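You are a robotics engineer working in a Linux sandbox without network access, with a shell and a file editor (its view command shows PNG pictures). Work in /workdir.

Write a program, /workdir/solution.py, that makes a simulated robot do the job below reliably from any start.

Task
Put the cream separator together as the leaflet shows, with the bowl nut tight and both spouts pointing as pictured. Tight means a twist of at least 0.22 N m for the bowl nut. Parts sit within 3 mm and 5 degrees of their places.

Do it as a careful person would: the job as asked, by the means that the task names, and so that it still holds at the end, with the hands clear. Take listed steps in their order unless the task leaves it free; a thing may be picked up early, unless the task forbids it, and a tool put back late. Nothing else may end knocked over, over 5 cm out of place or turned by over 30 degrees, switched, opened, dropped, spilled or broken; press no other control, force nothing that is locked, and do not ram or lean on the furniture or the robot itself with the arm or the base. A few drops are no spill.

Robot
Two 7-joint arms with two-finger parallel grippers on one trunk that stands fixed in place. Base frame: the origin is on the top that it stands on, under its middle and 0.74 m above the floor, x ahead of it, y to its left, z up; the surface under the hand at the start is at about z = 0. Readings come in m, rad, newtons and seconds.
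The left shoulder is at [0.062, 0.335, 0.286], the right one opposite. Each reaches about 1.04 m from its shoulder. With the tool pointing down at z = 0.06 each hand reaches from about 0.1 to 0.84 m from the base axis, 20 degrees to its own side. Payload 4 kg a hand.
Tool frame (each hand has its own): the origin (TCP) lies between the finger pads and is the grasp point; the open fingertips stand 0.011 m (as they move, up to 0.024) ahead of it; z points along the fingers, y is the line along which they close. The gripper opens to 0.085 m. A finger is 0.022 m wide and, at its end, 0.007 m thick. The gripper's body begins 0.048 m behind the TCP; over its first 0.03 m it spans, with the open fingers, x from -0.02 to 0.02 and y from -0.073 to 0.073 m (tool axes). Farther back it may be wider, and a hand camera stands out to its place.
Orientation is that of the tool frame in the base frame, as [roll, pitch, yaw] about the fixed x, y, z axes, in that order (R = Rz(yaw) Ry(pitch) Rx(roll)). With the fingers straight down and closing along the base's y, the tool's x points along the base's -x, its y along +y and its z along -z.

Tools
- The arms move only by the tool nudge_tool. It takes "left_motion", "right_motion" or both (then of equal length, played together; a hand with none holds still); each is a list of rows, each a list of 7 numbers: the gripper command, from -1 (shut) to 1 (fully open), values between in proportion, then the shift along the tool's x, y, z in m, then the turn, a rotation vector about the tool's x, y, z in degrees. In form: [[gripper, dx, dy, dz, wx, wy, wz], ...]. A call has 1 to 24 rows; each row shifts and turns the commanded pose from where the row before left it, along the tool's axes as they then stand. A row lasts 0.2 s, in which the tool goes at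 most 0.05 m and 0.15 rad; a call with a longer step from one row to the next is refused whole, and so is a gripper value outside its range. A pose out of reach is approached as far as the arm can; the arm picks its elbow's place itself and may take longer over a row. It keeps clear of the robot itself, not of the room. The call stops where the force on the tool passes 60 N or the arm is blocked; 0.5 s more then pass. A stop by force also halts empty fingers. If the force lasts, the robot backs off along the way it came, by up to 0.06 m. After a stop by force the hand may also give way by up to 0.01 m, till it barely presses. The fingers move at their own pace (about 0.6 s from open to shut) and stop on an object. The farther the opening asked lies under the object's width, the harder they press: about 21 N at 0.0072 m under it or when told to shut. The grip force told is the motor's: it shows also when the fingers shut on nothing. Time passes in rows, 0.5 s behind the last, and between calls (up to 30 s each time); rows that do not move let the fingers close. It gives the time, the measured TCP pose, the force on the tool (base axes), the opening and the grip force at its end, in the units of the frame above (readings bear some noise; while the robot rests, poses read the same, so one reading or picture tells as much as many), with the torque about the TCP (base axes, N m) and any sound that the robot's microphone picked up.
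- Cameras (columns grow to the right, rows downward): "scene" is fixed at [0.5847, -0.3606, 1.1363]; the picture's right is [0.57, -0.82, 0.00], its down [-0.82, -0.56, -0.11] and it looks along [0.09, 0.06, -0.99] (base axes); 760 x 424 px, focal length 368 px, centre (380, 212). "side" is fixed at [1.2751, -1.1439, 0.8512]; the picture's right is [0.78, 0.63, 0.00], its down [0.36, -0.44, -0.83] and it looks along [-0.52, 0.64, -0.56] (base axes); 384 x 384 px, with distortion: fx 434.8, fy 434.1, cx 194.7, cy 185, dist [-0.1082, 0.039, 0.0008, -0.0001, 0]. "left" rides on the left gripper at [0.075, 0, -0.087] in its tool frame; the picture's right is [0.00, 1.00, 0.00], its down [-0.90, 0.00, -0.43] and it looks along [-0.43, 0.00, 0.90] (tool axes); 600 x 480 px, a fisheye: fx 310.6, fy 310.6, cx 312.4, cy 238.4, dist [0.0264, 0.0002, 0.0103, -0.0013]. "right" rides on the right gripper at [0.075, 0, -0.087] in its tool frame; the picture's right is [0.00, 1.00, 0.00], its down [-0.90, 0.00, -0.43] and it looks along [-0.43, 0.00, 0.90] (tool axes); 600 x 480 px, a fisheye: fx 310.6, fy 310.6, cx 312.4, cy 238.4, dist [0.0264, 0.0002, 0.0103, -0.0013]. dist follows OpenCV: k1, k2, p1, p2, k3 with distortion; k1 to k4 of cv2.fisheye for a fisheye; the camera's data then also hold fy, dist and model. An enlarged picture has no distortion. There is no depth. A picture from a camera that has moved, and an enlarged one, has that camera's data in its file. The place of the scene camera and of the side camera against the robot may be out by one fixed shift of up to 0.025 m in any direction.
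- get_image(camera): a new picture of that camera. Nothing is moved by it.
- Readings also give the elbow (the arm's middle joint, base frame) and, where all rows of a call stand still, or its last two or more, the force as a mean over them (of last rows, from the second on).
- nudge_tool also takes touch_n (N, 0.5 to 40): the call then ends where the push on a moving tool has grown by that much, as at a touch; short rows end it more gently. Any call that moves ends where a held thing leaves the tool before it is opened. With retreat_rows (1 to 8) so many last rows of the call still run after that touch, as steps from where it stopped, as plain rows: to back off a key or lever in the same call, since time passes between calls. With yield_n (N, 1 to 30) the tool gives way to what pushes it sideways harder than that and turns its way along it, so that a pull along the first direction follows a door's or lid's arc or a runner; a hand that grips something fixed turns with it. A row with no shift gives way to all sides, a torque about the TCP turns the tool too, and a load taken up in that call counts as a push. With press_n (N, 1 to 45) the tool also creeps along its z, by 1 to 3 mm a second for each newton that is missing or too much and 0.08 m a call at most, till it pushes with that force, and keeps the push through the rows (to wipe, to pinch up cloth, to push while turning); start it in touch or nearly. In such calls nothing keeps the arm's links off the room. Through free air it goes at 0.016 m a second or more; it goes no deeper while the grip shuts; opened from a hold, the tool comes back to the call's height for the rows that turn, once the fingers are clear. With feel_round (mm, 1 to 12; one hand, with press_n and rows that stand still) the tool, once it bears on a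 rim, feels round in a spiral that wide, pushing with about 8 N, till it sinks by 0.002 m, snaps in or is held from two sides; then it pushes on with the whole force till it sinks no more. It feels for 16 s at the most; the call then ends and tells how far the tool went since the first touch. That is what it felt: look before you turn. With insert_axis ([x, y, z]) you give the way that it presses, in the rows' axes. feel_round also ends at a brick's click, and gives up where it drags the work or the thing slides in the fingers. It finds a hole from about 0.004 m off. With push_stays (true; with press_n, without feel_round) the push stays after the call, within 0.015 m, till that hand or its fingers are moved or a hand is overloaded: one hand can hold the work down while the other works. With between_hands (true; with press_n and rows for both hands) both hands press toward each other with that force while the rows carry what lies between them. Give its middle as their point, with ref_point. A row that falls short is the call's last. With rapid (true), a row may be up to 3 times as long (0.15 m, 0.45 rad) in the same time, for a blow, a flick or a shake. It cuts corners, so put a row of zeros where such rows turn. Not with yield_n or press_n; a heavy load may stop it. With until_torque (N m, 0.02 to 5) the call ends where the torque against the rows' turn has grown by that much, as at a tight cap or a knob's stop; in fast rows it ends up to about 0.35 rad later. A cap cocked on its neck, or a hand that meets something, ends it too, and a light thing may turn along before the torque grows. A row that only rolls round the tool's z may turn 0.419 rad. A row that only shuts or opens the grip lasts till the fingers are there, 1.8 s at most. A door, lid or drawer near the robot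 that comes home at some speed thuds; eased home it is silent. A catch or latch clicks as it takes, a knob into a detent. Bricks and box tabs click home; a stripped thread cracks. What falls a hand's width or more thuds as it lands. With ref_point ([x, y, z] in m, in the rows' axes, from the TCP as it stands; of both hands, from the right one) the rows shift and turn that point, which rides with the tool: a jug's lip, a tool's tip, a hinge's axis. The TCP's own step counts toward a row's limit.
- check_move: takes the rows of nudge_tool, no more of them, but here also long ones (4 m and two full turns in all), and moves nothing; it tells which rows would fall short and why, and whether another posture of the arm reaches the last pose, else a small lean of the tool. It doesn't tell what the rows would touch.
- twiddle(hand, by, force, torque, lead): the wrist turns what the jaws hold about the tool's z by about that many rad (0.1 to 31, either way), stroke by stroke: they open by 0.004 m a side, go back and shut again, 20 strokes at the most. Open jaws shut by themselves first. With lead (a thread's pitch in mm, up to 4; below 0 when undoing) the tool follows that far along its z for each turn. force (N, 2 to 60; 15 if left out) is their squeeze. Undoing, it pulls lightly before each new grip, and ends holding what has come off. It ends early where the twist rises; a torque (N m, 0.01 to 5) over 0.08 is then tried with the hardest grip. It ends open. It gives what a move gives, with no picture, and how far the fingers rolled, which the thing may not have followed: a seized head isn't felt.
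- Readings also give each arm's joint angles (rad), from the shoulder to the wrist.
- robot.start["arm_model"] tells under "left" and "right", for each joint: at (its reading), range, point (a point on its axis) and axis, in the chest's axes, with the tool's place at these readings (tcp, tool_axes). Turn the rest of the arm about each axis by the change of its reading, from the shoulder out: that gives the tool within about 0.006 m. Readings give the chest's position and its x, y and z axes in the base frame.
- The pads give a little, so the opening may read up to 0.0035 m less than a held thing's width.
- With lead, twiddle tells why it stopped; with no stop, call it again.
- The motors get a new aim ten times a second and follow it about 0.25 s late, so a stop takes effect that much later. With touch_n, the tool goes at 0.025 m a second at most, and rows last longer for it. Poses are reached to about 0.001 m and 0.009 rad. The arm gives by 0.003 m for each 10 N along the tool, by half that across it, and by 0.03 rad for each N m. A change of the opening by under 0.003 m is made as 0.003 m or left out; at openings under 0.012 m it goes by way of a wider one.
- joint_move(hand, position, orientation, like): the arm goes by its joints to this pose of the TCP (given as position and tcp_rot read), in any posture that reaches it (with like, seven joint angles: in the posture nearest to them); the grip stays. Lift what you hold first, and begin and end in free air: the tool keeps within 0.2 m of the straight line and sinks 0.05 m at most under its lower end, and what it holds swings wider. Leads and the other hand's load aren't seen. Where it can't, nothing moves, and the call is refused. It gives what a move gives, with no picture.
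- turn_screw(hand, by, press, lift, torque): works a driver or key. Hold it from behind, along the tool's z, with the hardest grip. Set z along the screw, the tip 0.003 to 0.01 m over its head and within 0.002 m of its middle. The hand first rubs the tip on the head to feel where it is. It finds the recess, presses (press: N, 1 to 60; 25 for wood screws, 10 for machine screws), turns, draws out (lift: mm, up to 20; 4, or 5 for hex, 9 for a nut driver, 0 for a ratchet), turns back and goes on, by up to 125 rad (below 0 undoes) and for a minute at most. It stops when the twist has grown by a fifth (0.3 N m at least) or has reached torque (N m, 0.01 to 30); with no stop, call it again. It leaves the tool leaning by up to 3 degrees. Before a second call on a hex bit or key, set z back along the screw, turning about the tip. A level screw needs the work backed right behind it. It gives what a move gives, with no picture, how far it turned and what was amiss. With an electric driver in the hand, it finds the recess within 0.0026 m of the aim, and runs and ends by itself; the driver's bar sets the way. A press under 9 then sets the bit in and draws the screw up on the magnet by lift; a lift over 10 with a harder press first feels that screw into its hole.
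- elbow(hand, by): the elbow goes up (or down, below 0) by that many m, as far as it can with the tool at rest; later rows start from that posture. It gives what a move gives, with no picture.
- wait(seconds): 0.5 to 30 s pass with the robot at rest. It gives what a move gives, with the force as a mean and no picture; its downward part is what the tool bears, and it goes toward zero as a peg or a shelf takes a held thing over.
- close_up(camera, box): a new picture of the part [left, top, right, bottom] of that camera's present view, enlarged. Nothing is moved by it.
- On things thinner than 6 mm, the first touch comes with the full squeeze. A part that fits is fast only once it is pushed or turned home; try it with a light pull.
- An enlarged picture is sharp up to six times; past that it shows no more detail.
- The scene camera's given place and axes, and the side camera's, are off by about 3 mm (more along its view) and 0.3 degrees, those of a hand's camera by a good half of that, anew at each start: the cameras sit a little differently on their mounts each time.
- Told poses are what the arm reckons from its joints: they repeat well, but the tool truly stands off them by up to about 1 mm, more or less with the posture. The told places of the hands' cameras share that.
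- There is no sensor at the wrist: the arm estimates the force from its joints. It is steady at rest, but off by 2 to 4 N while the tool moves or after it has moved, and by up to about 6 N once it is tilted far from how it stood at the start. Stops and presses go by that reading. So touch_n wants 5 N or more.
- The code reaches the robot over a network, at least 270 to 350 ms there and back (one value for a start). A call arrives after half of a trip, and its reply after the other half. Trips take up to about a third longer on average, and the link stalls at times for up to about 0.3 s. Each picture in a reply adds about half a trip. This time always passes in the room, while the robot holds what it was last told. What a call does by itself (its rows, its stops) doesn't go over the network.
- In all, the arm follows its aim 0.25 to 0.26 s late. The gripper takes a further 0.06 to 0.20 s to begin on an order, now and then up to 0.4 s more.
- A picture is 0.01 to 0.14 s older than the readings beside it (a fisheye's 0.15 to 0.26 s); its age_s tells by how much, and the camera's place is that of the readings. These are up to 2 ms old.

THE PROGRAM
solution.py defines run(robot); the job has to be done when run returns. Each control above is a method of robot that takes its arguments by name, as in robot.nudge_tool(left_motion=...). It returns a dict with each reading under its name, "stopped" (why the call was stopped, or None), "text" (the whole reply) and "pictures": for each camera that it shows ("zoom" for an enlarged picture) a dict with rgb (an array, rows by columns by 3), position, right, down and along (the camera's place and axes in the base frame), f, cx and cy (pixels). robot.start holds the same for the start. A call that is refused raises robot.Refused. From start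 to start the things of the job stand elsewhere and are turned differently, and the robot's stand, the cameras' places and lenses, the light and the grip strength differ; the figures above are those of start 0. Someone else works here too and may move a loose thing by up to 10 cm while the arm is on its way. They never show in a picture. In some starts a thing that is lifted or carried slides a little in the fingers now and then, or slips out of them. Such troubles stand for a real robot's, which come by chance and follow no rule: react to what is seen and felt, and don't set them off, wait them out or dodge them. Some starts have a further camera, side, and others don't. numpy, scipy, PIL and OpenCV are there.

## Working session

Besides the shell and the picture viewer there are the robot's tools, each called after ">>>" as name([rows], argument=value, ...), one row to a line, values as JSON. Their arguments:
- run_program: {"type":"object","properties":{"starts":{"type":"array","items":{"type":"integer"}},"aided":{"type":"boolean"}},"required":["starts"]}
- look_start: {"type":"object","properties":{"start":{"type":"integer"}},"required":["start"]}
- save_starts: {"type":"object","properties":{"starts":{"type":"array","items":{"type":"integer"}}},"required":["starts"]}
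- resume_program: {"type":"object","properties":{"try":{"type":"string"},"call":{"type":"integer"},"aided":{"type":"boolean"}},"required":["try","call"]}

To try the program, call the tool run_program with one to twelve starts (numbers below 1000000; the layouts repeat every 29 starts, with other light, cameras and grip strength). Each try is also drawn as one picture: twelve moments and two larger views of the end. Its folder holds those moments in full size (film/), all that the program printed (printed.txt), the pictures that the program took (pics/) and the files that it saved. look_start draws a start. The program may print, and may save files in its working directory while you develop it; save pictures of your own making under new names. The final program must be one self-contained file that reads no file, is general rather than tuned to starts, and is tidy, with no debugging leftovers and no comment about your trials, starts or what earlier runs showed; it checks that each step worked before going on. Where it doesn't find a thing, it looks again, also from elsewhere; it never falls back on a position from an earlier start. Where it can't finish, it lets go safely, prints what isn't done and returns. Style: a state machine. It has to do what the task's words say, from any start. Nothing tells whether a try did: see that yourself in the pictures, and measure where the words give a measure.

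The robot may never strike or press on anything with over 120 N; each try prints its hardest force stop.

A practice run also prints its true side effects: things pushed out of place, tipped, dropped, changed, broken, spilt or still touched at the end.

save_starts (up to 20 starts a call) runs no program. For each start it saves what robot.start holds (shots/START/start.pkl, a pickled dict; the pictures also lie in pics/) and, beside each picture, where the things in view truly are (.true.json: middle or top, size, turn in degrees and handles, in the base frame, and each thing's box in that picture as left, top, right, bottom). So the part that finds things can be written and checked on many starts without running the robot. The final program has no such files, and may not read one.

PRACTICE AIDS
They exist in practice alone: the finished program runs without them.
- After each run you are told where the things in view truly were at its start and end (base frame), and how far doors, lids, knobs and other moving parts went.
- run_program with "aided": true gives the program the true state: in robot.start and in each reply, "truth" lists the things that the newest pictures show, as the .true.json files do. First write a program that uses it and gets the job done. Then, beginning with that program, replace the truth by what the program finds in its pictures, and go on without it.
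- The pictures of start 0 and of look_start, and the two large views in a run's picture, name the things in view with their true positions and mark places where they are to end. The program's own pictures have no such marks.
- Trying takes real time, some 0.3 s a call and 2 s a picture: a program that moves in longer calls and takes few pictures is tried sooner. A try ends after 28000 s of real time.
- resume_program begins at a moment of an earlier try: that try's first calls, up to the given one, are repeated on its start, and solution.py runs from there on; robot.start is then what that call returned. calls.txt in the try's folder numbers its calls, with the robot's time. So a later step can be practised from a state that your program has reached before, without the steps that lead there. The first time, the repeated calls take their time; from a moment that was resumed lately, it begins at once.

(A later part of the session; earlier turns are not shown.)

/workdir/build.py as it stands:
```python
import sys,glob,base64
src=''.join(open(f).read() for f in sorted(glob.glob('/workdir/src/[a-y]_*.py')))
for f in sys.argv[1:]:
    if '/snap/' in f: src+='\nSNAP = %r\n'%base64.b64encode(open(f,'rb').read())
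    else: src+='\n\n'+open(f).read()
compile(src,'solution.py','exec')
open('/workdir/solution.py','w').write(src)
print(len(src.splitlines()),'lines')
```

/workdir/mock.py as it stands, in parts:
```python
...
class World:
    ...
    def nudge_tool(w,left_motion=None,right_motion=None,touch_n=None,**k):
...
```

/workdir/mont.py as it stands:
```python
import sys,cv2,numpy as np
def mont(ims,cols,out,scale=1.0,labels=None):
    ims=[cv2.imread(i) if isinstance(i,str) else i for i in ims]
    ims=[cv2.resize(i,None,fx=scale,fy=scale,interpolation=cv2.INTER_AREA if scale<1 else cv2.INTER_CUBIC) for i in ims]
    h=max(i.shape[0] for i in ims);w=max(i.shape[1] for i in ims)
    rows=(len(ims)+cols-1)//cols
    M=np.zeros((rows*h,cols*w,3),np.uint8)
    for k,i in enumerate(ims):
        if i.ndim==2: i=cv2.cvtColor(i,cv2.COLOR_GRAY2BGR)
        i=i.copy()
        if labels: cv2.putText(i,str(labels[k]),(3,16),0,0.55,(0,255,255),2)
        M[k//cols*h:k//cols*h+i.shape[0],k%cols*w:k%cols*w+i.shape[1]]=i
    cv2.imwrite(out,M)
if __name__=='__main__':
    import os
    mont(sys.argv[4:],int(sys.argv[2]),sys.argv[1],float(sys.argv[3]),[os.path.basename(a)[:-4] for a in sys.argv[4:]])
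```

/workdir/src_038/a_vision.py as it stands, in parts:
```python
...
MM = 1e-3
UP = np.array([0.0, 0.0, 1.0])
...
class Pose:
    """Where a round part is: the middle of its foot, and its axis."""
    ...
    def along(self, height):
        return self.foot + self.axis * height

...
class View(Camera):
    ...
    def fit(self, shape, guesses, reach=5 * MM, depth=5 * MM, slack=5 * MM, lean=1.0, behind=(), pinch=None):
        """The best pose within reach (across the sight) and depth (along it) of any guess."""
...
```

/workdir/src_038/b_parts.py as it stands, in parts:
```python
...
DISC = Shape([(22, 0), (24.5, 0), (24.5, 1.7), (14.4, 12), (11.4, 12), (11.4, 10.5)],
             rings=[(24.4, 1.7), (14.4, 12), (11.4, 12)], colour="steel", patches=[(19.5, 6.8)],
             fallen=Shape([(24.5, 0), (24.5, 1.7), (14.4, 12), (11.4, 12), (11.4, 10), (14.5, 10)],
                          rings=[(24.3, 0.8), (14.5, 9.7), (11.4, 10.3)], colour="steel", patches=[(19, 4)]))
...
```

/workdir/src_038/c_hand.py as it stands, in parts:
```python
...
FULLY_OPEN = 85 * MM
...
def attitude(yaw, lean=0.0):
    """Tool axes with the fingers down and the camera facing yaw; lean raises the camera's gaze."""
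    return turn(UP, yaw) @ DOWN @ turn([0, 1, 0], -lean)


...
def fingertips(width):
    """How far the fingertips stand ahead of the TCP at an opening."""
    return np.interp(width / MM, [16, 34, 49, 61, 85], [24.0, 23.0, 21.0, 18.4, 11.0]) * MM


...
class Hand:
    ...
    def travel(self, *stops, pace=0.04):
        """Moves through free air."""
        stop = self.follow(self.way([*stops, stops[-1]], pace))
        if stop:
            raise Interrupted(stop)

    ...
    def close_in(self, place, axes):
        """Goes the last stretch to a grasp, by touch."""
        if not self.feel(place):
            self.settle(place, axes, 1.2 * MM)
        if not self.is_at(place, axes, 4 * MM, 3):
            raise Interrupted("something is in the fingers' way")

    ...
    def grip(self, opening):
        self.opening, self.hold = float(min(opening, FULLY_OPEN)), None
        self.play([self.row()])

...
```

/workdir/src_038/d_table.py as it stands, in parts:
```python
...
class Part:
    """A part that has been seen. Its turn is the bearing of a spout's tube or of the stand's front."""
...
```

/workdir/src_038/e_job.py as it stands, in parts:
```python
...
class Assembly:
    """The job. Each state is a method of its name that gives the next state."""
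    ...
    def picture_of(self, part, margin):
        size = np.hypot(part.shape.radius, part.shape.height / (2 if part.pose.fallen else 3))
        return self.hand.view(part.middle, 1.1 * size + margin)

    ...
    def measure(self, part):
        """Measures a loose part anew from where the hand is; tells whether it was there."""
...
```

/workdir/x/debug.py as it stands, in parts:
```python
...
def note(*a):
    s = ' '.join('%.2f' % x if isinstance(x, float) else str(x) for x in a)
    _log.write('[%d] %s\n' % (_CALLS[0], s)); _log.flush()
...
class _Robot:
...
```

```bash
cd /workdir && cat src/a_vision.py
```

```text
"""Assembles the cream separator in the leaflet's order.

Every part is a body of revolution. It is found and measured by fitting its
circular edges to pictures of the hand cameras: where it lies, how it sits in
the fingers, and how it sits on the stand afterwards. Lengths are in metres,
except in the drawings of the parts, which are in millimetres.
"""
from collections import Counter
from copy import copy
from dataclasses import dataclass, field, replace
from enum import Enum, auto
from itertools import product

import cv2
import numpy as np
from scipy import fft, ndimage
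from scipy.spatial.transform import Rotation

cv2.setNumThreads(1)

MM = 1e-3
UP = np.array([0.0, 0.0, 1.0])


# ---------------------------------------------------------------- geometry

def unit(v):
    return v / np.linalg.norm(v, axis=-1, keepdims=True)


def wrap(angle, period=360.0):
    return (angle + period / 2) % period - period / 2


def heading(degrees):
    return np.array([np.cos(np.radians(degrees)), np.sin(np.radians(degrees)), 0.0])


def bearing(v):
    return float(np.degrees(np.arctan2(v[1], v[0])))


def turn(axis, degrees):
    return Rotation.from_rotvec(np.radians(degrees) * np.asarray(axis, float)).as_matrix()


def swing(a, b):
    """The smallest rotation that takes direction a to direction b."""
    axis = np.cross(a, b)
    size = np.linalg.norm(axis)
    if size < 1e-9:
        return np.eye(3) if a @ b > 0 else turn([1, 0, 0], 180)
    return Rotation.from_rotvec(axis / size * np.arctan2(size, a @ b)).as_matrix()


def at_height(p, z):
    return np.array([p[0], p[1], z])


def apart(a, b):
    """Distance of two points as seen from above."""
    return float(np.hypot(a[0] - b[0], a[1] - b[1]))


def circle(radius, z, count):
    t = np.linspace(0, 2 * np.pi, count, endpoint=False)
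    return np.stack([radius * np.cos(t), radius * np.sin(t), np.full_like(t, z)], 1)


@dataclass
class Pose:
    """Where a round part is: the middle of its foot, and its axis."""
    foot: np.ndarray
    axis: np.ndarray = field(default_factory=UP.copy)
    support: float = 0.0

    @property
    def tilt(self):
        return float(np.degrees(np.arccos(np.clip(self.axis[2], -1, 1))))

    @property
    def fallen(self):
        return self.tilt > 58

    def along(self, height):
        return self.foot + self.axis * height

    def tipped(self, pivot, angles, step):
        """Poses that are tipped from this one about a point by the angles, to all sides, step degrees apart."""
        frame = swing(UP, self.axis)
        axes = [frame @ point for angle in np.radians(angles)
                for point in circle(np.sin(angle), np.cos(angle), int(360 / step * np.sin(angle)) or 1)]
        return [Pose(pivot + swing(self.axis, axis) @ (self.foot - pivot), axis) for axis in axes]


def likeliest(poses):
    return max(poses, key=lambda pose: pose.support)


class Shape:
    """Drawing of a round part: its cross-section, its circular edges (radius,
    height), its straight walls (radius, from, to) and patches of its colour.
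    A part that may fall over has a second drawing of what shows then."""
    CELL = 0.25 * MM

    def __init__(self, section, rings, walls=(), colour=None, patches=(), fallen=None):
        self.section = np.array(section, float) * MM
        self.rings = np.array(rings, float).reshape(-1, 2) * MM
        self.walls = np.array(walls, float).reshape(-1, 3) * MM
        self.patches = np.array(patches, float).reshape(-1, 2) * MM
        self.colour, self.fallen = colour, fallen
        self.radius, self.height = self.section.max(0)
        margin = 4
        mirrored = np.round(self.section / self.CELL).astype(np.int32) + margin
        mirrored[self.section[:, 0] == 0, 0] = 0
        solid = np.zeros(mirrored.max(0)[::-1] + margin, np.uint8)
        cv2.fillPoly(solid, [mirrored], 1)
        self.solid = cv2.erode(solid, np.ones((5, 5), np.uint8))[margin:, margin:] > 0

    def drawing(self, pose):
        return self.fallen if self.fallen and pose.fallen else self

    def hides(self, points, eye):
        """Which points the part's own body hides from the eye, all in the part's frame."""
        reach = np.arange(1.2 * MM, np.hypot(2 * self.radius, self.height), 0.6 * MM)
        q = points[:, None] + unit(eye - points)[:, None] * reach[None, :, None]
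        rows, cols = self.solid.shape
        row = np.round(q[..., 2] / self.CELL).astype(int)
        col = np.minimum(np.round(np.hypot(q[..., 0], q[..., 1]) / self.CELL).astype(int), cols - 1)
        inside = (row >= 0) & (row < rows)
        return (self.solid[np.clip(row, 0, rows - 1), col] & inside).any(1)

    def outline(self, eye):
        """Points on the edges that the eye sees, with their directions, in the part's frame."""
        points, tangents = [], []
        for radius, z in self.rings:
            points.append(circle(radius, z, int(28 + 1100 * radius)))
            tangents.append(np.cross(UP, points[-1]) / radius)
        off = np.hypot(eye[0], eye[1])
        for radius, low, high in self.walls:
            if off > 1.3 * radius:
                z = np.linspace(low, high, int(4 + (high - low) / (4 * MM)))
                for side in (-1, 1):
                    t = np.arctan2(eye[1], eye[0]) + side * np.arccos(radius / off)
                    points.append(np.stack([np.full_like(z, radius * np.cos(t)),
                                            np.full_like(z, radius * np.sin(t)), z], 1))
                    tangents.append(np.tile(UP, (len(z), 1)))
        points, tangents = np.concatenate(points), np.concatenate(tangents)
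        seen = ~self.hides(points, eye)
        return points[seen], tangents[seen]


def in_boxes(points, eye, boxes):
    """Which points have one of the boxes (low corner, high corner) between them and the eye."""
    hit = np.zeros(len(points), bool)
    ray = points - eye
    ray = np.where(np.abs(ray) < 1e-9, 1e-9, ray)
    for low, high in boxes:
        a, b = (low - eye) / ray, (high - eye) / ray
        enter, leave = np.minimum(a, b).max(1), np.maximum(a, b).min(1)
        hit |= (enter < leave) & (enter < 1) & (leave > 0)
    return hit


# ------------------------------------------------------------------ vision

def sample(image, uv):
    grid = uv.reshape(-1, uv.shape[-2], 2).astype(np.float32)
    values = cv2.remap(image, grid, None, cv2.INTER_LINEAR, borderMode=cv2.BORDER_CONSTANT)
    return values.reshape(*uv.shape[:-1], -1)


def gradients(rgb, blur):
    soft = cv2.GaussianBlur(np.sqrt(rgb.astype(np.float32) + 8), (0, 0), blur)
    return cv2.Sobel(soft, -1, 1, 0) / 8, cv2.Sobel(soft, -1, 0, 1) / 8


def grain(gx, gy, contrast):
    """Direction of the edge at each pixel as a doubled angle, at most 1 in size."""
    xx, yy, xy = (gx * gx).sum(-1), (gy * gy).sum(-1), (gx * gy).sum(-1)
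    return ((xx - yy + 2j * xy) / (xx + yy + contrast ** 2)).astype(np.complex64)


class Camera:
    """Projection of a picture, with the camera's place corrected by its measured mount."""

    def __init__(self, picture, mount):
        told = Rotation.from_matrix(np.array([picture[k] for k in ("right", "down", "along")]).T)
        self.eye = np.asarray(picture["position"]) + told.apply(mount[:3])
        self.axes = (told * Rotation.from_rotvec(mount[3:])).as_matrix()
        self.focus = np.array([picture["f"], picture.get("fy", picture["f"])])
        self.centre = np.array([picture["cx"], picture["cy"]])
        self.fisheye = picture["dist"] if picture.get("model") == "fisheye" else None
        self.size = np.array(picture["rgb"].shape[1::-1])

    def pixels(self, points):
        q = (points - self.eye) @ self.axes
        if self.fisheye is None:
            return self.centre + self.focus * q[..., :2] / np.maximum(q[..., 2:], 1e-3)
        off = np.linalg.norm(q[..., :2], axis=-1, keepdims=True) + 1e-12
        angle = np.arctan2(off, q[..., 2:])
        bent = angle * (1 + sum(k * angle ** (2 * i + 2) for i, k in enumerate(self.fisheye)))
        return self.centre + self.focus * q[..., :2] / off * bent

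    def shows(self, points, margin=4):
        uv = self.pixels(points)
        return ((uv > margin) & (uv < self.size - 1 - margin)).all(-1)


class View(Camera):
    """An enlarged picture in which parts are searched and measured."""

    def __init__(self, picture, mount, blocked=None):
        super().__init__(picture, mount)
        self.blocked = blocked or (lambda points, eye: np.zeros(len(points), bool))
        self.develop(picture["rgb"])

    def develop(self, rgb):
        self.rgb, self.size = rgb, np.array(rgb.shape[1::-1])
        self.gx, self.gy = gradients(rgb, 1.0)
        half = cv2.resize(rgb, None, fx=0.5, fy=0.5, interpolation=cv2.INTER_AREA)
        self.coarse = ndimage.gaussian_filter(grain(*gradients(half, 0.7), 0.22), 0.8)

    def reduced(self, factor):
        """The same view with fewer pixels."""
        view = copy(self)
        view.focus, view.centre = self.focus * factor, (self.centre + 0.5) * factor - 0.5
        view.develop(cv2.resize(self.rgb, None, fx=factor, fy=factor, interpolation=cv2.INTER_AREA))
        return view

    def scale(self, point):
        """Pixels to the metre at a point."""
        return self.focus[0] / max((point - self.eye) @ self.axes[:, 2], 0.02)

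    def edges_of(self, shape, pose, behind=()):
        """The part's edge points and directions that should show in the picture."""
        frame = swing(UP, pose.axis)
        points, tangents = shape.drawing(pose).outline((self.eye - pose.foot) @ frame)
        points, tangents = pose.foot + points @ frame.T, tangents @ frame.T
        seen = self.clear(points, behind)
        return points[seen], tangents[seen]

    def clear(self, points, behind=()):
        seen = self.shows(points) & ~self.blocked(points, self.eye)
        for shape, pose in behind:
            frame = swing(UP, pose.axis)
            local, eye = (points - pose.foot) @ frame, (self.eye - pose.foot) @ frame
            sight = unit(eye - local)
            skip = np.maximum(-local[:, 2:], 0) / np.maximum(sight[:, 2:], 0.2)
            seen &= ~shape.hides(local + sight * skip, eye)
        return seen

    def normals(self, points, tangents):
        uv = self.pixels(points)
        along = unit(self.pixels(points + 0.1 * MM * tangents) - uv + 1e-12)
        return uv, along[:, ::-1] * [1, -1]

    def nearest_edges(self, uv, normal, window):
        """Signed distance from each pixel along its normal to the likeliest edge; nan if none."""
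        steps = np.arange(-window - 1, window + 1.01, 0.5)
        line = uv[:, None] + steps[None, :, None] * normal[:, None]
        gx, gy = sample(self.gx, line), sample(self.gy, line)
        nx, ny = normal[:, None, :1], normal[:, None, 1:]
        across = np.linalg.norm(gx * nx + gy * ny, axis=-1)
        clean = (across - 2 * np.linalg.norm(gy * nx - gx * ny, axis=-1))[:, 1:-1]
        peak = (across[:, 1:-1] >= across[:, :-2]) & (across[:, 1:-1] > across[:, 2:]) & (clean > 0.07)
        merit = np.where(peak, np.tanh(clean / 0.3) * np.exp(-1.2 * (steps[1:-1] / window) ** 2), 0)
        row, best = np.arange(len(uv)), merit.argmax(1) + 1
        a, b, c = across[row, best - 1], across[row, best], across[row, best + 1]
        offset = steps[best] + 0.25 * (a - c) / np.minimum(a - 2 * b + c, -1e-9)
        return np.where(merit.max(1) > 0, offset, np.nan)

    def support(self, points, tangents):
        """Share of the points that lie on an edge of the picture."""
        if len(points) < 12:
            return 0.0
        slack = float(np.clip(0.2 * MM * self.scale(points.mean(0)), 0.9, 2.0))
        return float(np.mean(np.abs(self.nearest_edges(*self.normals(points, tangents), 2.5)) < slack))

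    def slide(self, shape, pose, reach, behind):
        """Shifts a pose across the line of sight to where its edges match best."""
        points, tangents = self.edges_of(shape, pose, behind)
        if len(points) < 20:
            return -1.0, pose
        uv, normal = self.normals(points, tangents)
        scale = self.scale(points.mean(0))
        span = int(reach * scale / 2) + 1
        padded = np.pad(self.coarse, span + 1)
        total = np.zeros((2 * span + 1,) * 2, np.complex64)
        wanted = ((normal[:, 0] - 1j * normal[:, 1]) ** 2).astype(np.complex64)
        for (u, v), direction in zip(np.round((uv - 0.5) / 2).astype(int) + 1, wanted):
            total += padded[v:v + 2 * span + 1, u:u + 2 * span + 1] * direction
        v, u = np.unravel_index(total.real.argmax(), total.shape)
        shift = self.axes[:, :2] @ (np.array([u, v]) - span) * 2 / scale
        return total.real[v, u] / (len(uv) + 20), replace(pose, foot=pose.foot + shift)

    def refine(self, shape, pose, prior, slack, lean, behind, pinch):
        """Gauss-Newton fit of a pose to the nearest edges. The prior holds the height to within slack (m) and the
        axis to within lean (degrees). A point at which the wall is pinched can only slide along the wall."""
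        foot, axis = pose.foot.copy(), pose.axis.copy()
        for window in (7, 5, 4, 3, 2.5, 2.5):
            points, tangents = self.edges_of(shape, Pose(foot, axis), behind)
            if len(points) < 20:
                return Pose(foot, axis)
            uv, normal = self.normals(points, tangents)
            offset = self.nearest_edges(uv, normal, window)
            found = np.isfinite(offset)
            if found.sum() < 12:
                return Pose(foot, axis)
            points, uv, normal, offset = points[found], uv[found], normal[found], offset[found]
            pivots = swing(UP, axis)[:, :2].T
            motions = [*np.eye(3)] + [np.cross(pivot, points - foot) for pivot in pivots]
            slope = np.stack([((self.pixels(points + 1e-5 * m) - uv) * normal).sum(1) / 1e-5 for m in motions], 1)
            stiff = np.diag([1 / 0.02, 1 / 0.02, 1 / slack] + [1 / np.radians(lean)] * 2) ** 2
            pull = stiff @ [0, 0, prior.foot[2] - foot[2], *(pivots @ np.cross(axis, prior.axis))]
            if pinch is not None:
                arm = swing(prior.axis, axis) @ (pinch - prior.foot)
                across = np.array([axis, unit(arm)]) / (0.07 * MM)
                tie = across @ np.c_[np.eye(3), np.cross(pivots, arm).T]
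                stiff, pull = stiff + tie.T @ tie, pull + tie.T @ across @ (pinch - foot - arm)
            step = np.zeros(5)
            for _ in range(4):
                weight = 0.3 / (1 + ((offset - slope @ step) / (0.25 * window)) ** 2)
                step = np.linalg.solve(slope.T @ (slope * weight[:, None]) + stiff, slope.T @ (weight * offset) + pull)
            foot = foot + step[:3]
            axis = Rotation.from_rotvec(step[3:] @ pivots).apply(axis)
        pose = Pose(foot, axis)
        return replace(pose, support=self.support(*self.edges_of(shape, pose, behind)))

    def fit(self, shape, guesses, reach=5 * MM, depth=5 * MM, slack=5 * MM, lean=1.0, behind=(), pinch=None):
        """The best pose within reach (across the sight) and depth (along it) of any guess."""
        tried = []
        for guess in guesses:
            middle = guess.along(shape.rings[:, 1].mean())
            distance = np.linalg.norm(middle - self.eye)
            pitch = 3.0 * distance / (shape.rings[:, 0].max() * self.scale(middle))
            for k in range(-int(depth / pitch + 0.5), int(depth / pitch + 0.5) + 1):
                moved = replace(guess, foot=guess.foot + k * pitch * unit(middle - self.eye))
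                tried.append((*self.slide(shape, moved, reach, behind), guess))
        tried.sort(key=lambda t: -t[0])
        return likeliest(self.refine(shape, pose, guess, slack, lean, behind, pinch) for _, pose, guess in tried[:3])

    def fit_tipped(self, shape, pose, pivot, reach, depth, most=32, behind=(), pinch=None):
        """The best pose of a part that may be tipped about a point. It is first sought in a picture
        that is coarse enough for the steps between the guesses."""
        rough = self.reduced(min(80 / (shape.radius * self.scale(pose.foot)), 1.0))
        guess = rough.fit(shape, pose.tipped(pivot, range(0, most + 1, 8), 8), reach, depth, 0.02, 10.0, behind, pinch)
        return self.refine(shape, guess, guess, 0.02, 10.0, behind, pinch)

    def best_turn(self, lines, pose, angles, behind=()):
        """Of the angles about the pose's axis, the one at which the lines (pairs of
        points in the part's frame, or a function of the eye that gives them) show
        best as edges, and the share of them that does."""
        merits = []
        for angle in angles:
            points, tangents = self.lines_at(lines, pose, angle, behind)
            if len(points) < 12:
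                merits.append(0.0)
                continue
            offset = self.nearest_edges(*self.normals(points, tangents), 4.0)
            merits.append(np.nansum(np.exp(-(offset / 2.5) ** 2)) / (len(points) + 10))
        return float(angles[int(np.argmax(merits))]), float(max(merits))

    def lines_at(self, lines, pose, angle, behind=()):
        frame = swing(UP, pose.axis) @ turn(UP, angle)
        if callable(lines):
            lines = lines((self.eye - pose.foot) @ frame)
        lines = pose.foot + lines @ frame.T
        share = np.linspace(0, 1, 14)[None, :, None]
        points = (lines[:, :1] * (1 - share) + lines[:, 1:] * share).reshape(-1, 3)
        tangents = np.repeat(unit(lines[:, 1] - lines[:, 0]), share.size, 0)
        seen = self.clear(points, behind)
        return points[seen], tangents[seen]

    def tint(self, shape, pose):
        """Median colour of the part's patches: red to green, blue to green, and brightness (logs)."""
        local = np.concatenate([circle(radius, z, 36) for radius, z in shape.patches])
        frame = swing(UP, pose.axis)
        points = pose.foot + local @ frame.T
        points = points[~shape.hides(local, (self.eye - pose.foot) @ frame) & self.clear(points)]
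        if len(points) < 5:
            return None
        return log_colour(sample(self.rgb, self.pixels(points)))


class Plan:
    """The edges of a picture laid out on the table's plane, one cell to the millimetre."""

    def __init__(self, view):
        self.view = view
        corners = np.array([[0, 0], [1, 0], [0, 1], [1, 1]]) * view.size
        rays = np.c_[(corners - view.centre) / view.focus, np.ones(4)] @ view.axes.T
        ground = (view.eye + rays * view.eye[2] / np.maximum(-rays[:, 2:], 0.5))[:, :2]
        self.origin = ground.min(0)
        nx, ny = np.ceil((ground.max(0) - self.origin) / MM).astype(int)
        self.cells = np.dstack(np.meshgrid(np.arange(nx), np.arange(ny))).astype(np.float32)
        grid = np.dstack([self.origin + self.cells * MM, np.zeros((ny, nx))])
        soft = cv2.GaussianBlur(view.rgb, (0, 0), max(0.4 * MM * view.scale(grid[ny // 2, nx // 2]), 0.3))
        edges = grain(*gradients(sample(soft, view.pixels(grid)), 0.6), 0.3) * view.shows(grid, 6)
        self.spectrum = fft.fft2(edges, [fft.next_fast_len(n + 110) for n in (ny, nx)])

    def circles(self, radius):
        """How well a circle of this radius shows around each cell."""
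        span = np.arange(-int(radius / MM) - 3, int(radius / MM) + 4)
        spoke = span[None] + 1j * span[:, None]
        band = np.exp(-((np.abs(spoke) - radius / MM) / 0.9) ** 2)
        kernel = np.zeros_like(self.spectrum)
        kernel[np.ix_(span, span)] = band * np.conj(spoke) ** 2 / (np.abs(spoke) ** 2 + 1e-6) / band.sum()
        rows, cols = self.cells.shape[:2]
        return fft.ifft2(self.spectrum * fft.fft2(kernel)).real[:rows, :cols].copy()

    def search(self, shape, levels, count):
        """The likeliest places of an upright part, each as its poses at one or more of the levels."""
        eye, peaks = self.view.eye, []
        under_eye = ((eye[:2] - self.origin) / MM).astype(np.float32)
        for level in levels:
            total, weights = 0.0, 0.0
            for radius, z in shape.rings:
                weight = np.sqrt(radius) * np.mean(~shape.hides(circle(radius, z, 12), np.array([0.06, 0, 0.3])))
                grown = float(eye[2] / (eye[2] - level - z))
                seen_at = under_eye + (self.cells - under_eye) * grown
                total = total + float(weight) * sample(self.circles(radius * grown), seen_at)[..., 0]
                weights += float(weight)
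            total /= weights
            for v, u in np.argwhere((total == cv2.dilate(total, np.ones((15, 15)))) & (total > 0.1)):
                peaks.append((total[v, u], Pose(at_height(self.origin + self.cells[v, u] * MM, level))))
        places = []
        for _, pose in sorted(peaks, key=lambda peak: -peak[0]):
            same = [place for place in places if apart(place[0].foot, pose.foot) < 10 * MM]
            if same:
                same[0].append(pose)
            elif len(places) < count:
                places.append([pose])
        return places


def log_colour(rgb):
    r, g, b = np.log(rgb.reshape(-1, 3).astype(float) + 6).T
    return np.array([np.median(r - g), np.median(b - g), np.median(g)])


def solve_mount(sightings, height):
    """The camera's shift and turn on its mount that makes sightings (view, point) of one
    point agree. The point is known to be at a height."""
    slopes, misses = [], []
    for view, point in sightings:
        sight = unit(point - view.eye)
        weight = (np.eye(3) - 0.7 * np.outer(sight, sight)) / (0.2 * MM)
        swung = np.cross(view.axes.T, point - view.eye).T
        slopes.append(weight @ np.c_[view.axes, swung, -np.eye(3)])
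        misses.append(-weight @ point)
    prior = np.diag([1 / (2 * MM)] * 3 + [1 / 0.003] * 3 + [0, 0, 1 / (0.5 * MM)])
    slope, miss = np.vstack([*slopes, prior]), np.concatenate([*misses, prior[:, 8] * height])
    return np.linalg.lstsq(slope, miss, rcond=None)[0][:6]
```

```bash
cd /workdir && ls; ls -d tries/038* 2>/dev/null | head; cat ev.sh; cat x/debug.py | head -80
```

```text
build.py
dev.py
e1.py
e10.py
e2.py
e3.py
e4.py
e5.py
e6.py
e7.py
e8.py
e9.py
ed.py
endv.py
ev.sh
geo1.py
geo2.py
geo3.py
geo4.py
lg.sh
lib0.py
mock.py
mont.py
mounts.pkl
mountsL.pkl
pics
runs
shots
show.py
solution.py
src
src_027
src_028
src_030
src_031
src_032
src_036
src_037
src_038
src_old
st.py
start0
t1.py
t10.py
t11.py
t12.py
t13.py
t14.py
t15.py
t16.py
t17.py
t18.py
t19.py
t2.py
t20.py
t21.py
t22.py
t23.py
t24.py
t25.py
t26.py
t27.py
t28.py
t29.py
t3.py
t30.py
t31.py
t32.py
t33.py
t34.py
t35.py
t36.py
t37.py
t38.py
t39.py
t4.py
t40.py
t41.py
t42.py
t43.py
t44.py
t5.py
t6.py
t7.py
t8.py
t9.py
tune.py
v
vis0.py
x
xy1.pkl
#!/bin/bash
# events of a batch: ev.sh 028 [starts]
b=$1; shift; for d in $( [ $# -gt 0 ] && for s in "$@"; do echo runs/${b}_start$s; done || ls -d runs/${b}_start*); do echo "== $d $(tail -1 $d/printed.txt | cut -c1-50)"; grep -E "experiment|press \{|INTERR|STOP nudge|STOP joint|STOP elbow|REFUSED|TEXT|-> SEARCH|search\(|approach.*-> LOCATE|pick.*-> LOCATE|verify.*-> (LOCATE|SEARCH|NUDGE)|insert.*-> (CARRY|SET)|align.*-> SET|locate.*-> LOCATE|GIVE_UP" $d/log.txt | cut -c1-${W:-150}; done
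import os, pickle, sys, time, traceback
np.set_printoptions(precision=1, suppress=True, linewidth=250)
_log = open('log.txt', 'w'); _JOB = []; _N = [0]; _CALLS = [0]; _LAST = [{}]
def note(*a):
    s = ' '.join('%.2f' % x if isinstance(x, float) else str(x) for x in a)
    _log.write('[%d] %s\n' % (_CALLS[0], s)); _log.flush()
def _name(shape): return next(n for n, s in globals().items() if s is shape)
_fit = View.fit
def _spy(view, shape, guesses, *a, **k):
    return _report(view, shape, guesses, _fit(view, shape, guesses, *a, **k), sys._getframe(1).f_code.co_name, a, k)
_ft = View.fit_tipped
def _spy2(view, shape, pose, pivot, reach, depth, most=32, behind=(), pinch=None):
    got = _ft(view, shape, pose, pivot, reach, depth, most, behind, pinch)
    return _report(view, shape, [pose], got, sys._getframe(1).f_code.co_name, (pivot, reach, depth, most), dict(behind=behind, pinch=pinch))
View.fit_tipped = _spy2
def _report(view, shape, guesses, pose, who, a, k):
    if who not in ('sightings', 'fit_tipped', '_spy2') and (who != 'dropped_sightings' or pose.support > 0.5):
        note('  fit', who, _name(shape), 'd', (pose.foot - guesses[0].foot) * 1e3, 'at', pose.foot * 1e3, 'tilt %.1f' % pose.tilt, pose.support)
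        os.makedirs('ov', exist_ok=True)
        im = view.rgb[..., ::-1].copy()
        pts, tg = view.edges_of(shape, pose, k.get('behind', ()))
        if len(pts) > 2:
            uv, n = view.normals(pts, tg); off = view.nearest_edges(uv, n, 2.5)
            for (u, v), o in zip(uv, off):
                cv2.circle(im, (int(u * 8), int(v * 8)), 12, (0, 255, 0) if abs(o) < 1.8 else (0, 0, 255), -1, cv2.LINE_AA, 3)
        name = 'ov/%03d_%s_%d' % (_CALLS[0], who, _JOB[0].index)
        while os.path.exists(name + '.jpg'): name += 'b'
        cv2.imwrite(name + '.jpg', im)
        pic = {**view.source, 'rgb': cv2.imencode('.jpg', view.rgb, [1, 97])[1]}
        h = _JOB[0].hand
        pickle.dump(dict(pic=pic, mount=view.mount, shape=_name(shape), guesses=[(g.foot, g.axis) for g in guesses], pose=(pose.foot, pose.axis), support=pose.support,
                         hand=(h.place, h.axes, h.width), args=a[:4], kw={a: b for a, b in k.items() if a != 'behind'},
                         behind=[(_name(sh), p.foot, p.axis) for sh, p in k.get('behind', ())]), open(name + '.pkl', 'wb'))
    return pose
View.fit = _spy
_mt = measure_turn
def measure_turn(view, part, **k):
    ok = _mt(view, part, **k)
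    if sys._getframe(1).f_code.co_name != 'sightings': note('  turn', _name(part.shape), ok, float(part.turn))
    return ok
_vinit = View.__init__
def _vi(self, picture, mount, *a, **k):
    _vinit(self, picture, mount, *a, **k); self.source, self.mount = picture, mount.copy()
View.__init__ = _vi
class _Robot:
    def __init__(s, r): s._r = r; s.start = r.start; s.Refused = r.Refused
    def __getattr__(s, n):
        f = getattr(s._r, n)
        def g(**k):
            _CALLS[0] += 1
            try: r = f(**k)
            except s.Refused as e:
                note('  REFUSED', n, str(e)[:300]); raise
            t = r.get('text', '')
            if 'right_position' in r: _LAST[0] = r
            stop = str(r.get('stopped') or '')
            if 'changed by as much' in stop: note('  touch', np.array(r['right_position']) * 1e3, np.array(r['right_ft_force']))
            elif stop: note('  STOP', n, stop[:200])
            if n == 'twiddle': note('  twiddle', t[t.find('fingers rolled'):][:300].replace('\n', ' | '), np.array(r['right_position']) * 1e3)
            elif 'feel_round' in k or 'press_n' in k: note('  press', {a: b for a, b in k.items() if 'motion' not in a}, np.array(r['right_position']) * 1e3, r['right_tcp_rot'], r['right_ft_force'], ' | '.join(l for l in t.split('\n') if not l.startswith(('left_', 'right_', 'chest', 'time')))[:400])
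            else:
                for w in ('thud', 'click', 'crack', 'sound', 'short by'):
                    if w in t:
                        i = t.index(w); note('  TEXT', n, t[max(0, i - 100):i + 60].replace('\n', ' ')); break
            return r
        return g
def _trace(name):
    f = getattr(Assembly, name)
    def g(self):
        _JOB[:] = [self]
        i = self.index
        try: nxt = f(self)
        except Interrupted as e:
            note('%s(%d) INTERRUPTED' % (name, i), str(e)[:120], self.hand.place * 1e3, 'w %.1f' % (self.hand.width * 1e3), self.hand.joints); raise
        more = []
        if name == 'locate' and self.grasp: more = [self.grasp.hand.side, self.grasp.yaw, self.grasp.side, self.grasp.aligned, float(self.grasp.final_yaw)]
        if name == 'pick': more = ['w %.1f' % (self.hand.width * 1e3)]
        if name == 'insert' and self.held: more = [(self.held_pose().foot - self.on_axis(self.step.seat)) * 1e3, 'w %.1f' % (self.hand.width * 1e3)]
        if name in ('pick', 'release'): more += [np.round(np.degrees(self.hand.joints)).astype(int)]
        if name == 'calibrate': more = [self.right.mount * 1e3]
```

```bash
cd /workdir && tail -75 runs/038_start8/log.txt | cut -c1-170 | grep -v "fit dropped" | head -70
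```

```text
[186] locate(5) -> APPROACH t=455 right 255 0 False 255.00
[188] approach(5) -> PICK t=460
[191] pick(5) -> LOCATE t=466 w 60.3 [-33  49 -21  83  20  52  81]
[194]   fit measure DISC d [ 6.3 -0.5  0.3] at [ 577.8 -524.2   10.3] tilt 0.3 0.86
[194]   fit measure DISC d [0.  0.1 0.1] at [ 577.8 -524.1   10.1] tilt 0.1 0.83
[194] locate(5) -> APPROACH t=474 right 120 0 False 120.00
[197]   fit approach DISC d [ 0.2  0.1 -0.2] at [ 578.  -524.     9.8] tilt 0.2 0.87
[197] approach(5) -> PICK t=479
[200] pick(5) -> LOCATE t=486 w 60.3 [-13  47  13  82 -12  52 -31]
[202]   fit measure DISC d [8.4 3.5 0.1] at [ 586.2 -520.6   10.1] tilt 0.2 0.91
[202]   fit measure DISC d [-0.  -0.   0.1] at [ 586.2 -520.6   10.1] tilt 0.1 0.92
[202] locate(5) -> APPROACH t=491 right 105 0 False 105.00
[205]   fit approach DISC d [ 0.6 -0.8 -0.4] at [ 586.8 -521.4    9.6] tilt 0.2 0.84
[205] approach(5) -> PICK t=500
[206]   STOP nudge_tool stopped in row 1 (right hand): the held thing left the tool; the commanded pose is now the measured one
[208] pick(5) -> LOCATE t=505 w 60.3 [-11  47  17  80 -16  54 -43]
[210]   fit measure DISC d [13.4 -1.9  7.1] at [ 599.6 -522.6   17.1] tilt 4.8 0.26
[210]   fit measure DISC d [14.9  1.  -1.6] at [ 601.1 -519.6    8.4] tilt 8.3 0.45
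[210]   fit measure DISC d [13.   6.3 -2.9] at [ 599.2 -514.4   19.1] tilt 156.6 0.20
[210] locate(5) -> SEARCH t=508 right 75 0 False 75.00
[221] search(5) -> CHOOSE t=573 DISC 660,-559,24 DISC 664,-636,22 DISC 579,-640,22 COPPER 569,-406,22 DISC 601,-518,10 PLUG 493,-643,0 NUT 565,-328,10 FLOAT 653,-402,10 H
[221] choose(5) -> LOCATE t=573
[223]   fit measure DISC d [ 1.3 -0.2  0. ] at [ 602.8 -518.7   10.5] tilt 0.4 0.83
[223]   fit measure DISC d [-0.1  0.   0.2] at [ 602.7 -518.7   10.2] tilt 0.1 0.85
[223] locate(5) -> APPROACH t=597 right 180 0 False 180.00
[225] approach(5) -> PICK t=602
[228] pick(5) -> LOCATE t=607 w 60.3 [-20  50  -1  76   1  54  19]
[230]   fit measure DISC d [ 2.2 -8.   0.1] at [ 604.9 -526.7   10.1] tilt 0.2 0.88
[230]   fit measure DISC d [-0. -0.  0.] at [ 604.9 -526.7   10. ] tilt 0.1 0.83
[230] locate(5) -> APPROACH t=611 right 210 0 False 210.00
[232]   touch [ 605.2 -527.5   46. ] [ 2.  -2.   0.2]
[232] approach(5) INTERRUPTED something is in the fingers' way [ 605.2 -527.5   46. ] w 62.9 [-0.4  0.9 -0.1  1.3  0.1  0.9  0.8]
[233] recover(5) -> CHOOSE t=618
[233] choose(5) -> LOCATE t=618
[233] give_up(5) -> FINISH t=618
[234] finish(5) -> END t=622
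```

```bash
cd /workdir && sed -n '186,192p;196,201p;204,209p' runs/038_start8/calls.txt | cut -c1-330; ls runs/038_start8/ runs/038_start8/ov | grep -E "^(18|19|20|22)" | grep jpg | tr '\n' ' '; grep -n "fit measure DISC" runs/03[678]*/log.txt | grep -E " (9|10)\.[0-9]\] tilt 0" | cut -c1-130 | awk -F: '{print $1}' | uniq -c
```

```text
186 455.6 s close_up
187 457.5 s nudge_tool
188 459.7 s nudge_tool
189 461.7 s nudge_tool
190 464.3 s nudge_tool
191 465.9 s nudge_tool
192 471.7 s nudge_tool
196 479.3 s nudge_tool
197 479.6 s close_up
198 482.1 s nudge_tool
199 484.4 s nudge_tool
200 485.9 s nudge_tool
201 491.0 s nudge_tool
204 499.5 s nudge_tool
205 499.8 s close_up
206 502.2 s nudge_tool
207 503.8 s nudge_tool
208 505.2 s nudge_tool
209 507.8 s nudge_tool
180_approach_5.jpg 186_measure_5.jpg 186_measure_5b.jpg 194_measure_5.jpg 194_measure_5b.jpg 197_approach_5.jpg 202_measure_5.jpg 202_measure_5b.jpg 205_approach_5.jpg 223_measure_5.jpg 223_measure_5b.jpg       2 runs/036_start1/log.txt
     10 runs/036_start4/log.txt
      1 runs/038_start10/log.txt
      3 runs/038_start15/log.txt
      2 runs/038_start17/log.txt
     11 runs/038_start8/log.txt
```

```bash
cd /workdir && for r in 036_start1 036_start4 038_start10 038_start15 038_start17; do echo == $r; grep -A7 -E "fit measure DISC.* (9|10)\.[0-9]\] tilt 0" runs/$r/log.txt | grep -E "touch|pick|approach\(|locate\(|STOP" | cut -c1-140 | head -12; done; python3 mont.py v/flat8.png 3 0.6 runs/038_start8/ov/186_measure_5b.jpg runs/038_start8/ov/194_measure_5b.jpg runs/038_start8/ov/197_approach_5.jpg runs/038_start8/ov/202_measure_5b.jpg runs/038_start8/ov/205_approach_5.jpg runs/038_start8/ov/223_measure_5b.jpg
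```

```text
== 036_start1
[289] locate(7) -> APPROACH t=705 right 180 0 False 180.00
[291] approach(7) -> PICK t=710
[294] pick(7) -> LOCATE t=716 w 60.5 [-12  36  -3 109   2  36   8]
[296] locate(7) -> APPROACH t=718 right 150 0 False 150.00
== 036_start4
[132] locate(3) -> APPROACH t=360 right 90 0 False 90.00
[135] approach(3) -> PICK t=364
[137]   STOP nudge_tool stopped in row 4 (right hand): the held thing left the tool; the commanded pose is now the measured one
[137] pick(3) INTERRUPTED the part left the fingers [ 562.5 -371.    55.3] w 16.4 [ 0.1  0.8  0.3  1.6 -0.3  0.8 -1.2]
[143] locate(3) -> APPROACH t=385 right 270 0 False 270.00
[145] approach(3) -> PICK t=389
[147]   STOP nudge_tool stopped in row 3 (right hand): the held thing left the tool; the commanded pose is now the measured one
[147] pick(3) INTERRUPTED the part left the fingers [ 558.3 -369.4   49.2] w 0.0 [-0.3  0.8 -0.3  1.6  0.3  0.8  1.4]
[173] locate(3) -> APPROACH t=524 right 165 0 False 165.00
[175]   touch [ 558.9 -368.5   41.7] [-0.9 -1.4  1.9]
[175] approach(3) INTERRUPTED something is in the fingers' way [ 558.9 -368.5   41.7] w 63.2 [-0.1  0.8  0.   1.7 -0.   0.7 -0.1]
[178] locate(3) -> APPROACH t=535 right 195 0 False 195.00
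== 038_start10
[185] locate(5) -> APPROACH t=445 right 180 0 False 180.00
[187] approach(5) -> PICK t=449
[189] pick(5) -> CARRY t=453 w 48.8 [-26  42 -25 102  26  41 -13]
== 038_start15
[237] locate(7) -> APPROACH t=576 right 180 0 False 180.00
[239] approach(7) -> PICK t=582
[242] pick(7) -> LOCATE t=588 w 60.8 [-11  39  -3 102   3  39   6]
[244] locate(7) -> APPROACH t=590 right 150 0 False 150.00
[247] approach(7) -> PICK t=595
[249] pick(7) -> CARRY t=599 w 48.8 [ -6  39   5 101  -5  40 -17]
== 038_start17
[167] locate(5) -> APPROACH t=419 right 210 0 False 210.00
[171] approach(5) -> PICK t=425
[174] pick(5) -> LOCATE t=431 w 60.0 [-23  43  -6  89   5  48  45]
[176] locate(5) -> APPROACH t=434 right 240 0 False 240.00
```

View /workdir/v/flat8.png

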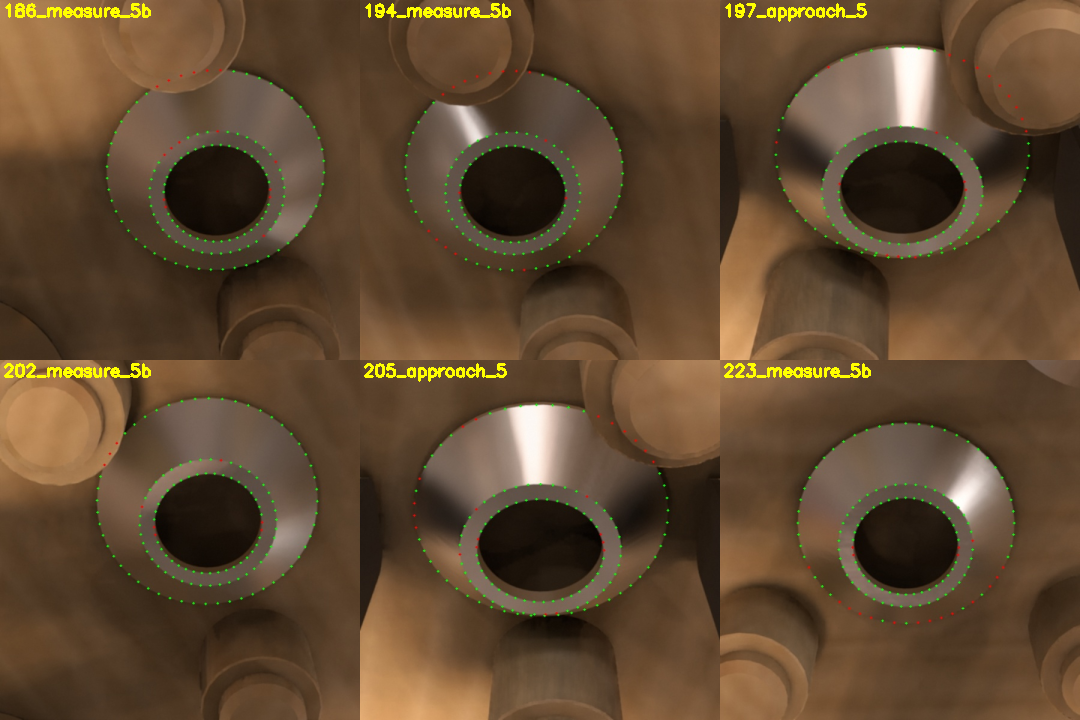

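```bash
cd /workdir && ls x; sed -n 80,120p x/debug.py; cat x/slip.py | head -60; grep "calibrate" runs/038_start8/log.txt | tail -1; grep -E "^\[(17[0-9]|18[0-6])\]" runs/038_start8/log.txt | grep -v "fit dropped" | cut -c1-260
```

```text
a.py
b.py
debug.py
drop.py
e1.py
e2.py
e3.py
e4.py
e5.py
e6.py
e7.py
e8.py
e9.py
loop.py
slip.py
stop.py
        if name == 'calibrate': more = [self.right.mount * 1e3]
        if name in ('survey', 'search'): more = ['%s %d,%d,%d' % (_name(p.shape), *p.pose.foot * 1e3) for p in self.loose]
        note('%s(%d) -> %s t=%.0f' % (name, i, nxt.name, _LAST[0].get('time', 0)), *more)
        return nxt
    setattr(Assembly, name, g)
for _s in State:
    if _s is not State.END: _trace(_s.name.lower())
def run(robot):
    Assembly(_Robot(robot)).run()
import random
_SL = dict(left=None, done=set(), rng=None)
_pk = Assembly.pick
def _pick(self):
    if self.index not in _SL['done']:
        _SL['done'].add(self.index)
        if _SL['rng'].random() < _SL['p'].get(self.index, 0.3): _SL["left"] = _SL["rng"].randint(4, 17)
    return _pk(self)
Assembly.pick = _pick
_al = Assembly.align
def _align(self):
    _SL['left'] = None
    return _al(self)
Assembly.align = _align
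_pl = Hand.play
def _play(self, rows, **k):
    if self.hold and _SL['left'] is not None and not k:
        if len(rows) < _SL['left']:
            _SL['left'] -= len(rows)
        else:
            n, _SL['left'] = _SL['left'], None
            rows = [list(r) for r in rows[:n + 1]]
            self.opening = min(self.width + 0.006, 0.085)
            for r in rows[-2:]: r[0] = 2 * self.opening / 0.085 - 1
            self.hold = None
            _pl(self, rows)
            note('experiment: dropped', _name(_JOB[0].part.shape), self.side, _JOB[0].held_pose().foot * 1e3)
            raise Interrupted('dropped on purpose')
    return _pl(self, rows, **k)
Hand.play = _play
def run(robot):
    _SL['rng'] = random.Random(int(abs(robot.start['left_position'][0] * 1e4) + abs(robot.start['right_position'][1] * 1e4)) + int(robot.start['pictures']['scene']['rgb'].sum()))
    _SL['p'] = {0: .25, 1: .25, 2: .3, **{i: .2 for i in range(3, 9)}, 9: .4, 10: .4, 11: .4, 12: .5, 13: .5, 14: .5, 15: .5, 16: .6, 17: .8}
    Assembly(_Robot(robot)).run()
[30] calibrate(0) -> CHOOSE t=141 [ 0.3  0.9 -1.4  3.2  2.   0.3]
[171] search(5) -> CHOOSE t=411 TANK 469,162,6 DISC 662,-558,22 DISC 665,-636,22 DISC 580,-639,22 COPPER 571,-405,21 PLUG 494,-642,0 CREAM 645,198,9 NUT 568,-327,9 SKIM 662,-6,8 FLOAT 655,-402,9 HOOD 493,-564,9 CHAMBER 467,-24,9 DISC 574,-554,26
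[171] choose(5) -> LOCATE t=411
[173]   fit measure DISC d [-9.9  9.4  5.4] at [ 564.6 -544.9   31.6] tilt 34.2 0.17
[173]   fit measure DISC d [ 7.  -0.6 -7.2] at [ 581.5 -554.9   19. ] tilt 43.8 0.23
[173]   fit measure DISC d [ 1.2 -5.4 -8.4] at [ 574.7 -556.2   28.6] tilt 175.4 0.31
[173] locate(5) -> SEARCH t=420 right 105 0 False 105.00
[175] search(5) -> CHOOSE t=427 TANK 469,162,6 DISC 662,-558,22 DISC 665,-636,22 DISC 580,-639,22 COPPER 571,-405,21 PLUG 494,-642,0 CREAM 645,198,9 NUT 568,-327,9 SKIM 662,-6,8 FLOAT 655,-402,9 HOOD 493,-564,9 CHAMBER 467,-24,9 DISC 564,-521,10
[175] choose(5) -> LOCATE t=427
[177]   fit measure DISC d [-0.1 -0.3 -0.3] at [ 564.2 -522.2   10.3] tilt 0.2 0.91
[177]   fit measure DISC d [0.  0.1 0.1] at [ 564.2 -522.1   10.1] tilt 0.1 0.87
[177] locate(5) -> APPROACH t=437 right 75 0 False 75.00
[180]   fit approach DISC d [ 0.1 -0.  -0.5] at [ 564.3 -522.1    9.5] tilt 0.2 0.86
[180] approach(5) -> PICK t=441
[183] pick(5) -> LOCATE t=448 w 59.9 [ -7  46  23  86 -21  53 -68]
[186]   fit measure DISC d [ 7.3 -1.5  0.4] at [ 571.5 -523.6   10.4] tilt 0.2 0.86
[186]   fit measure DISC d [-0.  -0.1  0.2] at [ 571.5 -523.7   10.2] tilt 0.1 0.88
[186] locate(5) -> APPROACH t=455 right 255 0 False 255.00
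```

```bash
cd /workdir && cat > x/flat.py <<'EOF'
def run(robot):
    job = Assembly(_Robot(robot)) if 'right' in robot.start.get('pictures', {}) else None
    if job is None:
        r = robot.nudge_tool(right_motion=[[1, 0, 0, 0, 0, 0, 0]])
        st = dict(r); st['pictures'] = {**robot.get_image(camera='right')['pictures'], **robot.get_image(camera='left')['pictures']}
        R = _Robot(robot); R.start = st
        job = Assembly(R)
    _JOB[:] = [job]
    job.index = 5
    hand = job.right
    hand.mount += np.array([0.3, 0.9, -1.4, 3.2, 2.0, 0.3]) * MM
    part = job.part = Part(DISC, Pose(np.array([0.5642, -0.5221, 0.010])))
    job.loose = [part]
    def show(tag):
        r = _LAST[0]
        note(tag, 'w %.1f' % (hand.width * 1e3), 'tip z %.1f' % (hand.lowest * 1e3), hand.place * 1e3, np.array(r['right_ft_force']), 'grip', r['right_grip_force'])
    def shot(tag):
        v = job.picture_of(part, 12 * MM); cv2.imwrite('%s.jpg' % tag, v.rgb[..., ::-1])
        p = v.fit(DISC, [part.pose], reach=12 * MM, depth=8 * MM, lean=5.0)
        return p
    for n, (tips, opening) in enumerate([(0, 58), (-1, 58), (0.8, 58), (-2, 58), (-3, 63), (0, 63)]):
        axes = attitude(75 + 15 * (n % 2))
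        hand.opening = FULLY_OPEN
        hand.travel((part.top + 0.045 * UP, axes))
        job.measure(part)
        place = part.pose.along(tips * MM) + fingertips(0.049) * UP
        hand.opening = opening * MM
        hand.travel((place + 0.02 * UP, axes))
        hand.close_in(place, axes)
        show('%d tips %.1f open' % (n, tips))
        try:
            hand.grip(0); show('  shut'); shot('a%d' % n)
            if hand.width > 0.04:
                hand.travel((hand.place + 0.008 * UP, axes), pace=0.004); show('  lifted'); shot('b%d' % n)
                hand.travel((hand.place - 0.007 * UP, axes), pace=0.004)
        except Interrupted as e:
            note('  interrupted', e)
        hand.grip(0.06)
        hand.travel((hand.place + 0.03 * UP, axes))
EOF
python3 build.py x/debug.py x/flat.py
```

```text
1786 lines
```

>>> resume_program(try="038_start8", call=177)

```text
start 8: the program crashed; ended at 478 s after 31 calls; force stops 0; side effects: separator disc0 is still touched; picture: runs/039_start8/film.png
truly, at the start (base frame, m): separator stand middle [0.5, -0.19, 0.048], turned 90.0 degrees; bowl bottom middle [0.486, -0.411, 0.054], turned 92.0 degrees; bowl gasket middle [0.653, -0.326, 0.024], turned 92.0 degrees; milk distributor middle [0.489, -0.488, 0.032], turned 92.0 degrees; cone disc middle [0.577, -0.563, 0.029], turned 92.0 degrees; cone disc middle [0.581, -0.641, 0.029], turned 92.0 degrees; cone disc middle [0.574, -0.485, 0.029], turned 92.0 degrees; cone disc middle [0.666, -0.637, 0.029], turned 92.0 degrees; cone disc middle [0.662, -0.559, 0.029], turned 92.0 degrees; cone disc middle [0.659, -0.482, 0.029], turned 92.0 degrees; copper top disc middle [0.571, -0.407, 0.035], turned 92.0 degrees; bowl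 hood middle [0.492, -0.566, 0.039], turned 92.0 degrees; skim milk spout middle [0.642, 0.008, 0.033], turned 143.0 degrees; cream spout middle [0.645, 0.174, 0.04], turned -90.0 degrees; float chamber middle [0.466, -0.025, 0.028], turned 95.0 degrees; milk float middle [0.656, -0.404, 0.022], turned 92.0 degrees
truly, at the end (base frame, m): separator stand middle [0.5, -0.19, 0.048], turned 90.0 degrees; bowl bottom middle [0.543, -0.19, 0.12], turned 90.0 degrees; bowl gasket middle [0.543, -0.191, 0.085], turned 96.0 degrees; milk distributor middle [0.543, -0.191, 0.113], turned 92.0 degrees; cone disc middle [0.599, -0.53, 0.016], turned 102.0 degrees; cone disc middle [0.58, -0.641, 0.029], turned 93.0 degrees; cone disc middle [0.543, -0.191, 0.1], turned 93.0 degrees; cone disc middle [0.665, -0.637, 0.029], turned 93.0 degrees; cone disc middle [0.662, -0.559, 0.029], turned 93.0 degrees; cone disc middle [0.543, -0.191, 0.104], turned 93.0 degrees; copper top disc middle [0.57, -0.407, 0.035], turned 93.0 degrees; bowl hood middle [0.492, -0.566, 0.039], turned 93.0 degrees; skim milk spout middle [0.642, 0.008, 0.033], turned 143.0 degrees; cream spout middle [0.645, 0.174, 0.04], turned -90.0 degrees; float chamber middle [0.466, -0.025, 0.028], turned 95.0 degrees; milk float middle [0.655, -0.403, 0.022], turned 93.0 degrees
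Traceback (most recent call last):
  File "solution.py", line 1776, in run
    hand.close_in(place, axes)
    ~~~~~~~~~~~~~^^^^^^^^^^^^^
  File "solution.py", line 729, in close_in
    raise Interrupted("something is in the fingers' way")
<run_path>.Interrupted: something is in the fingers' way
```

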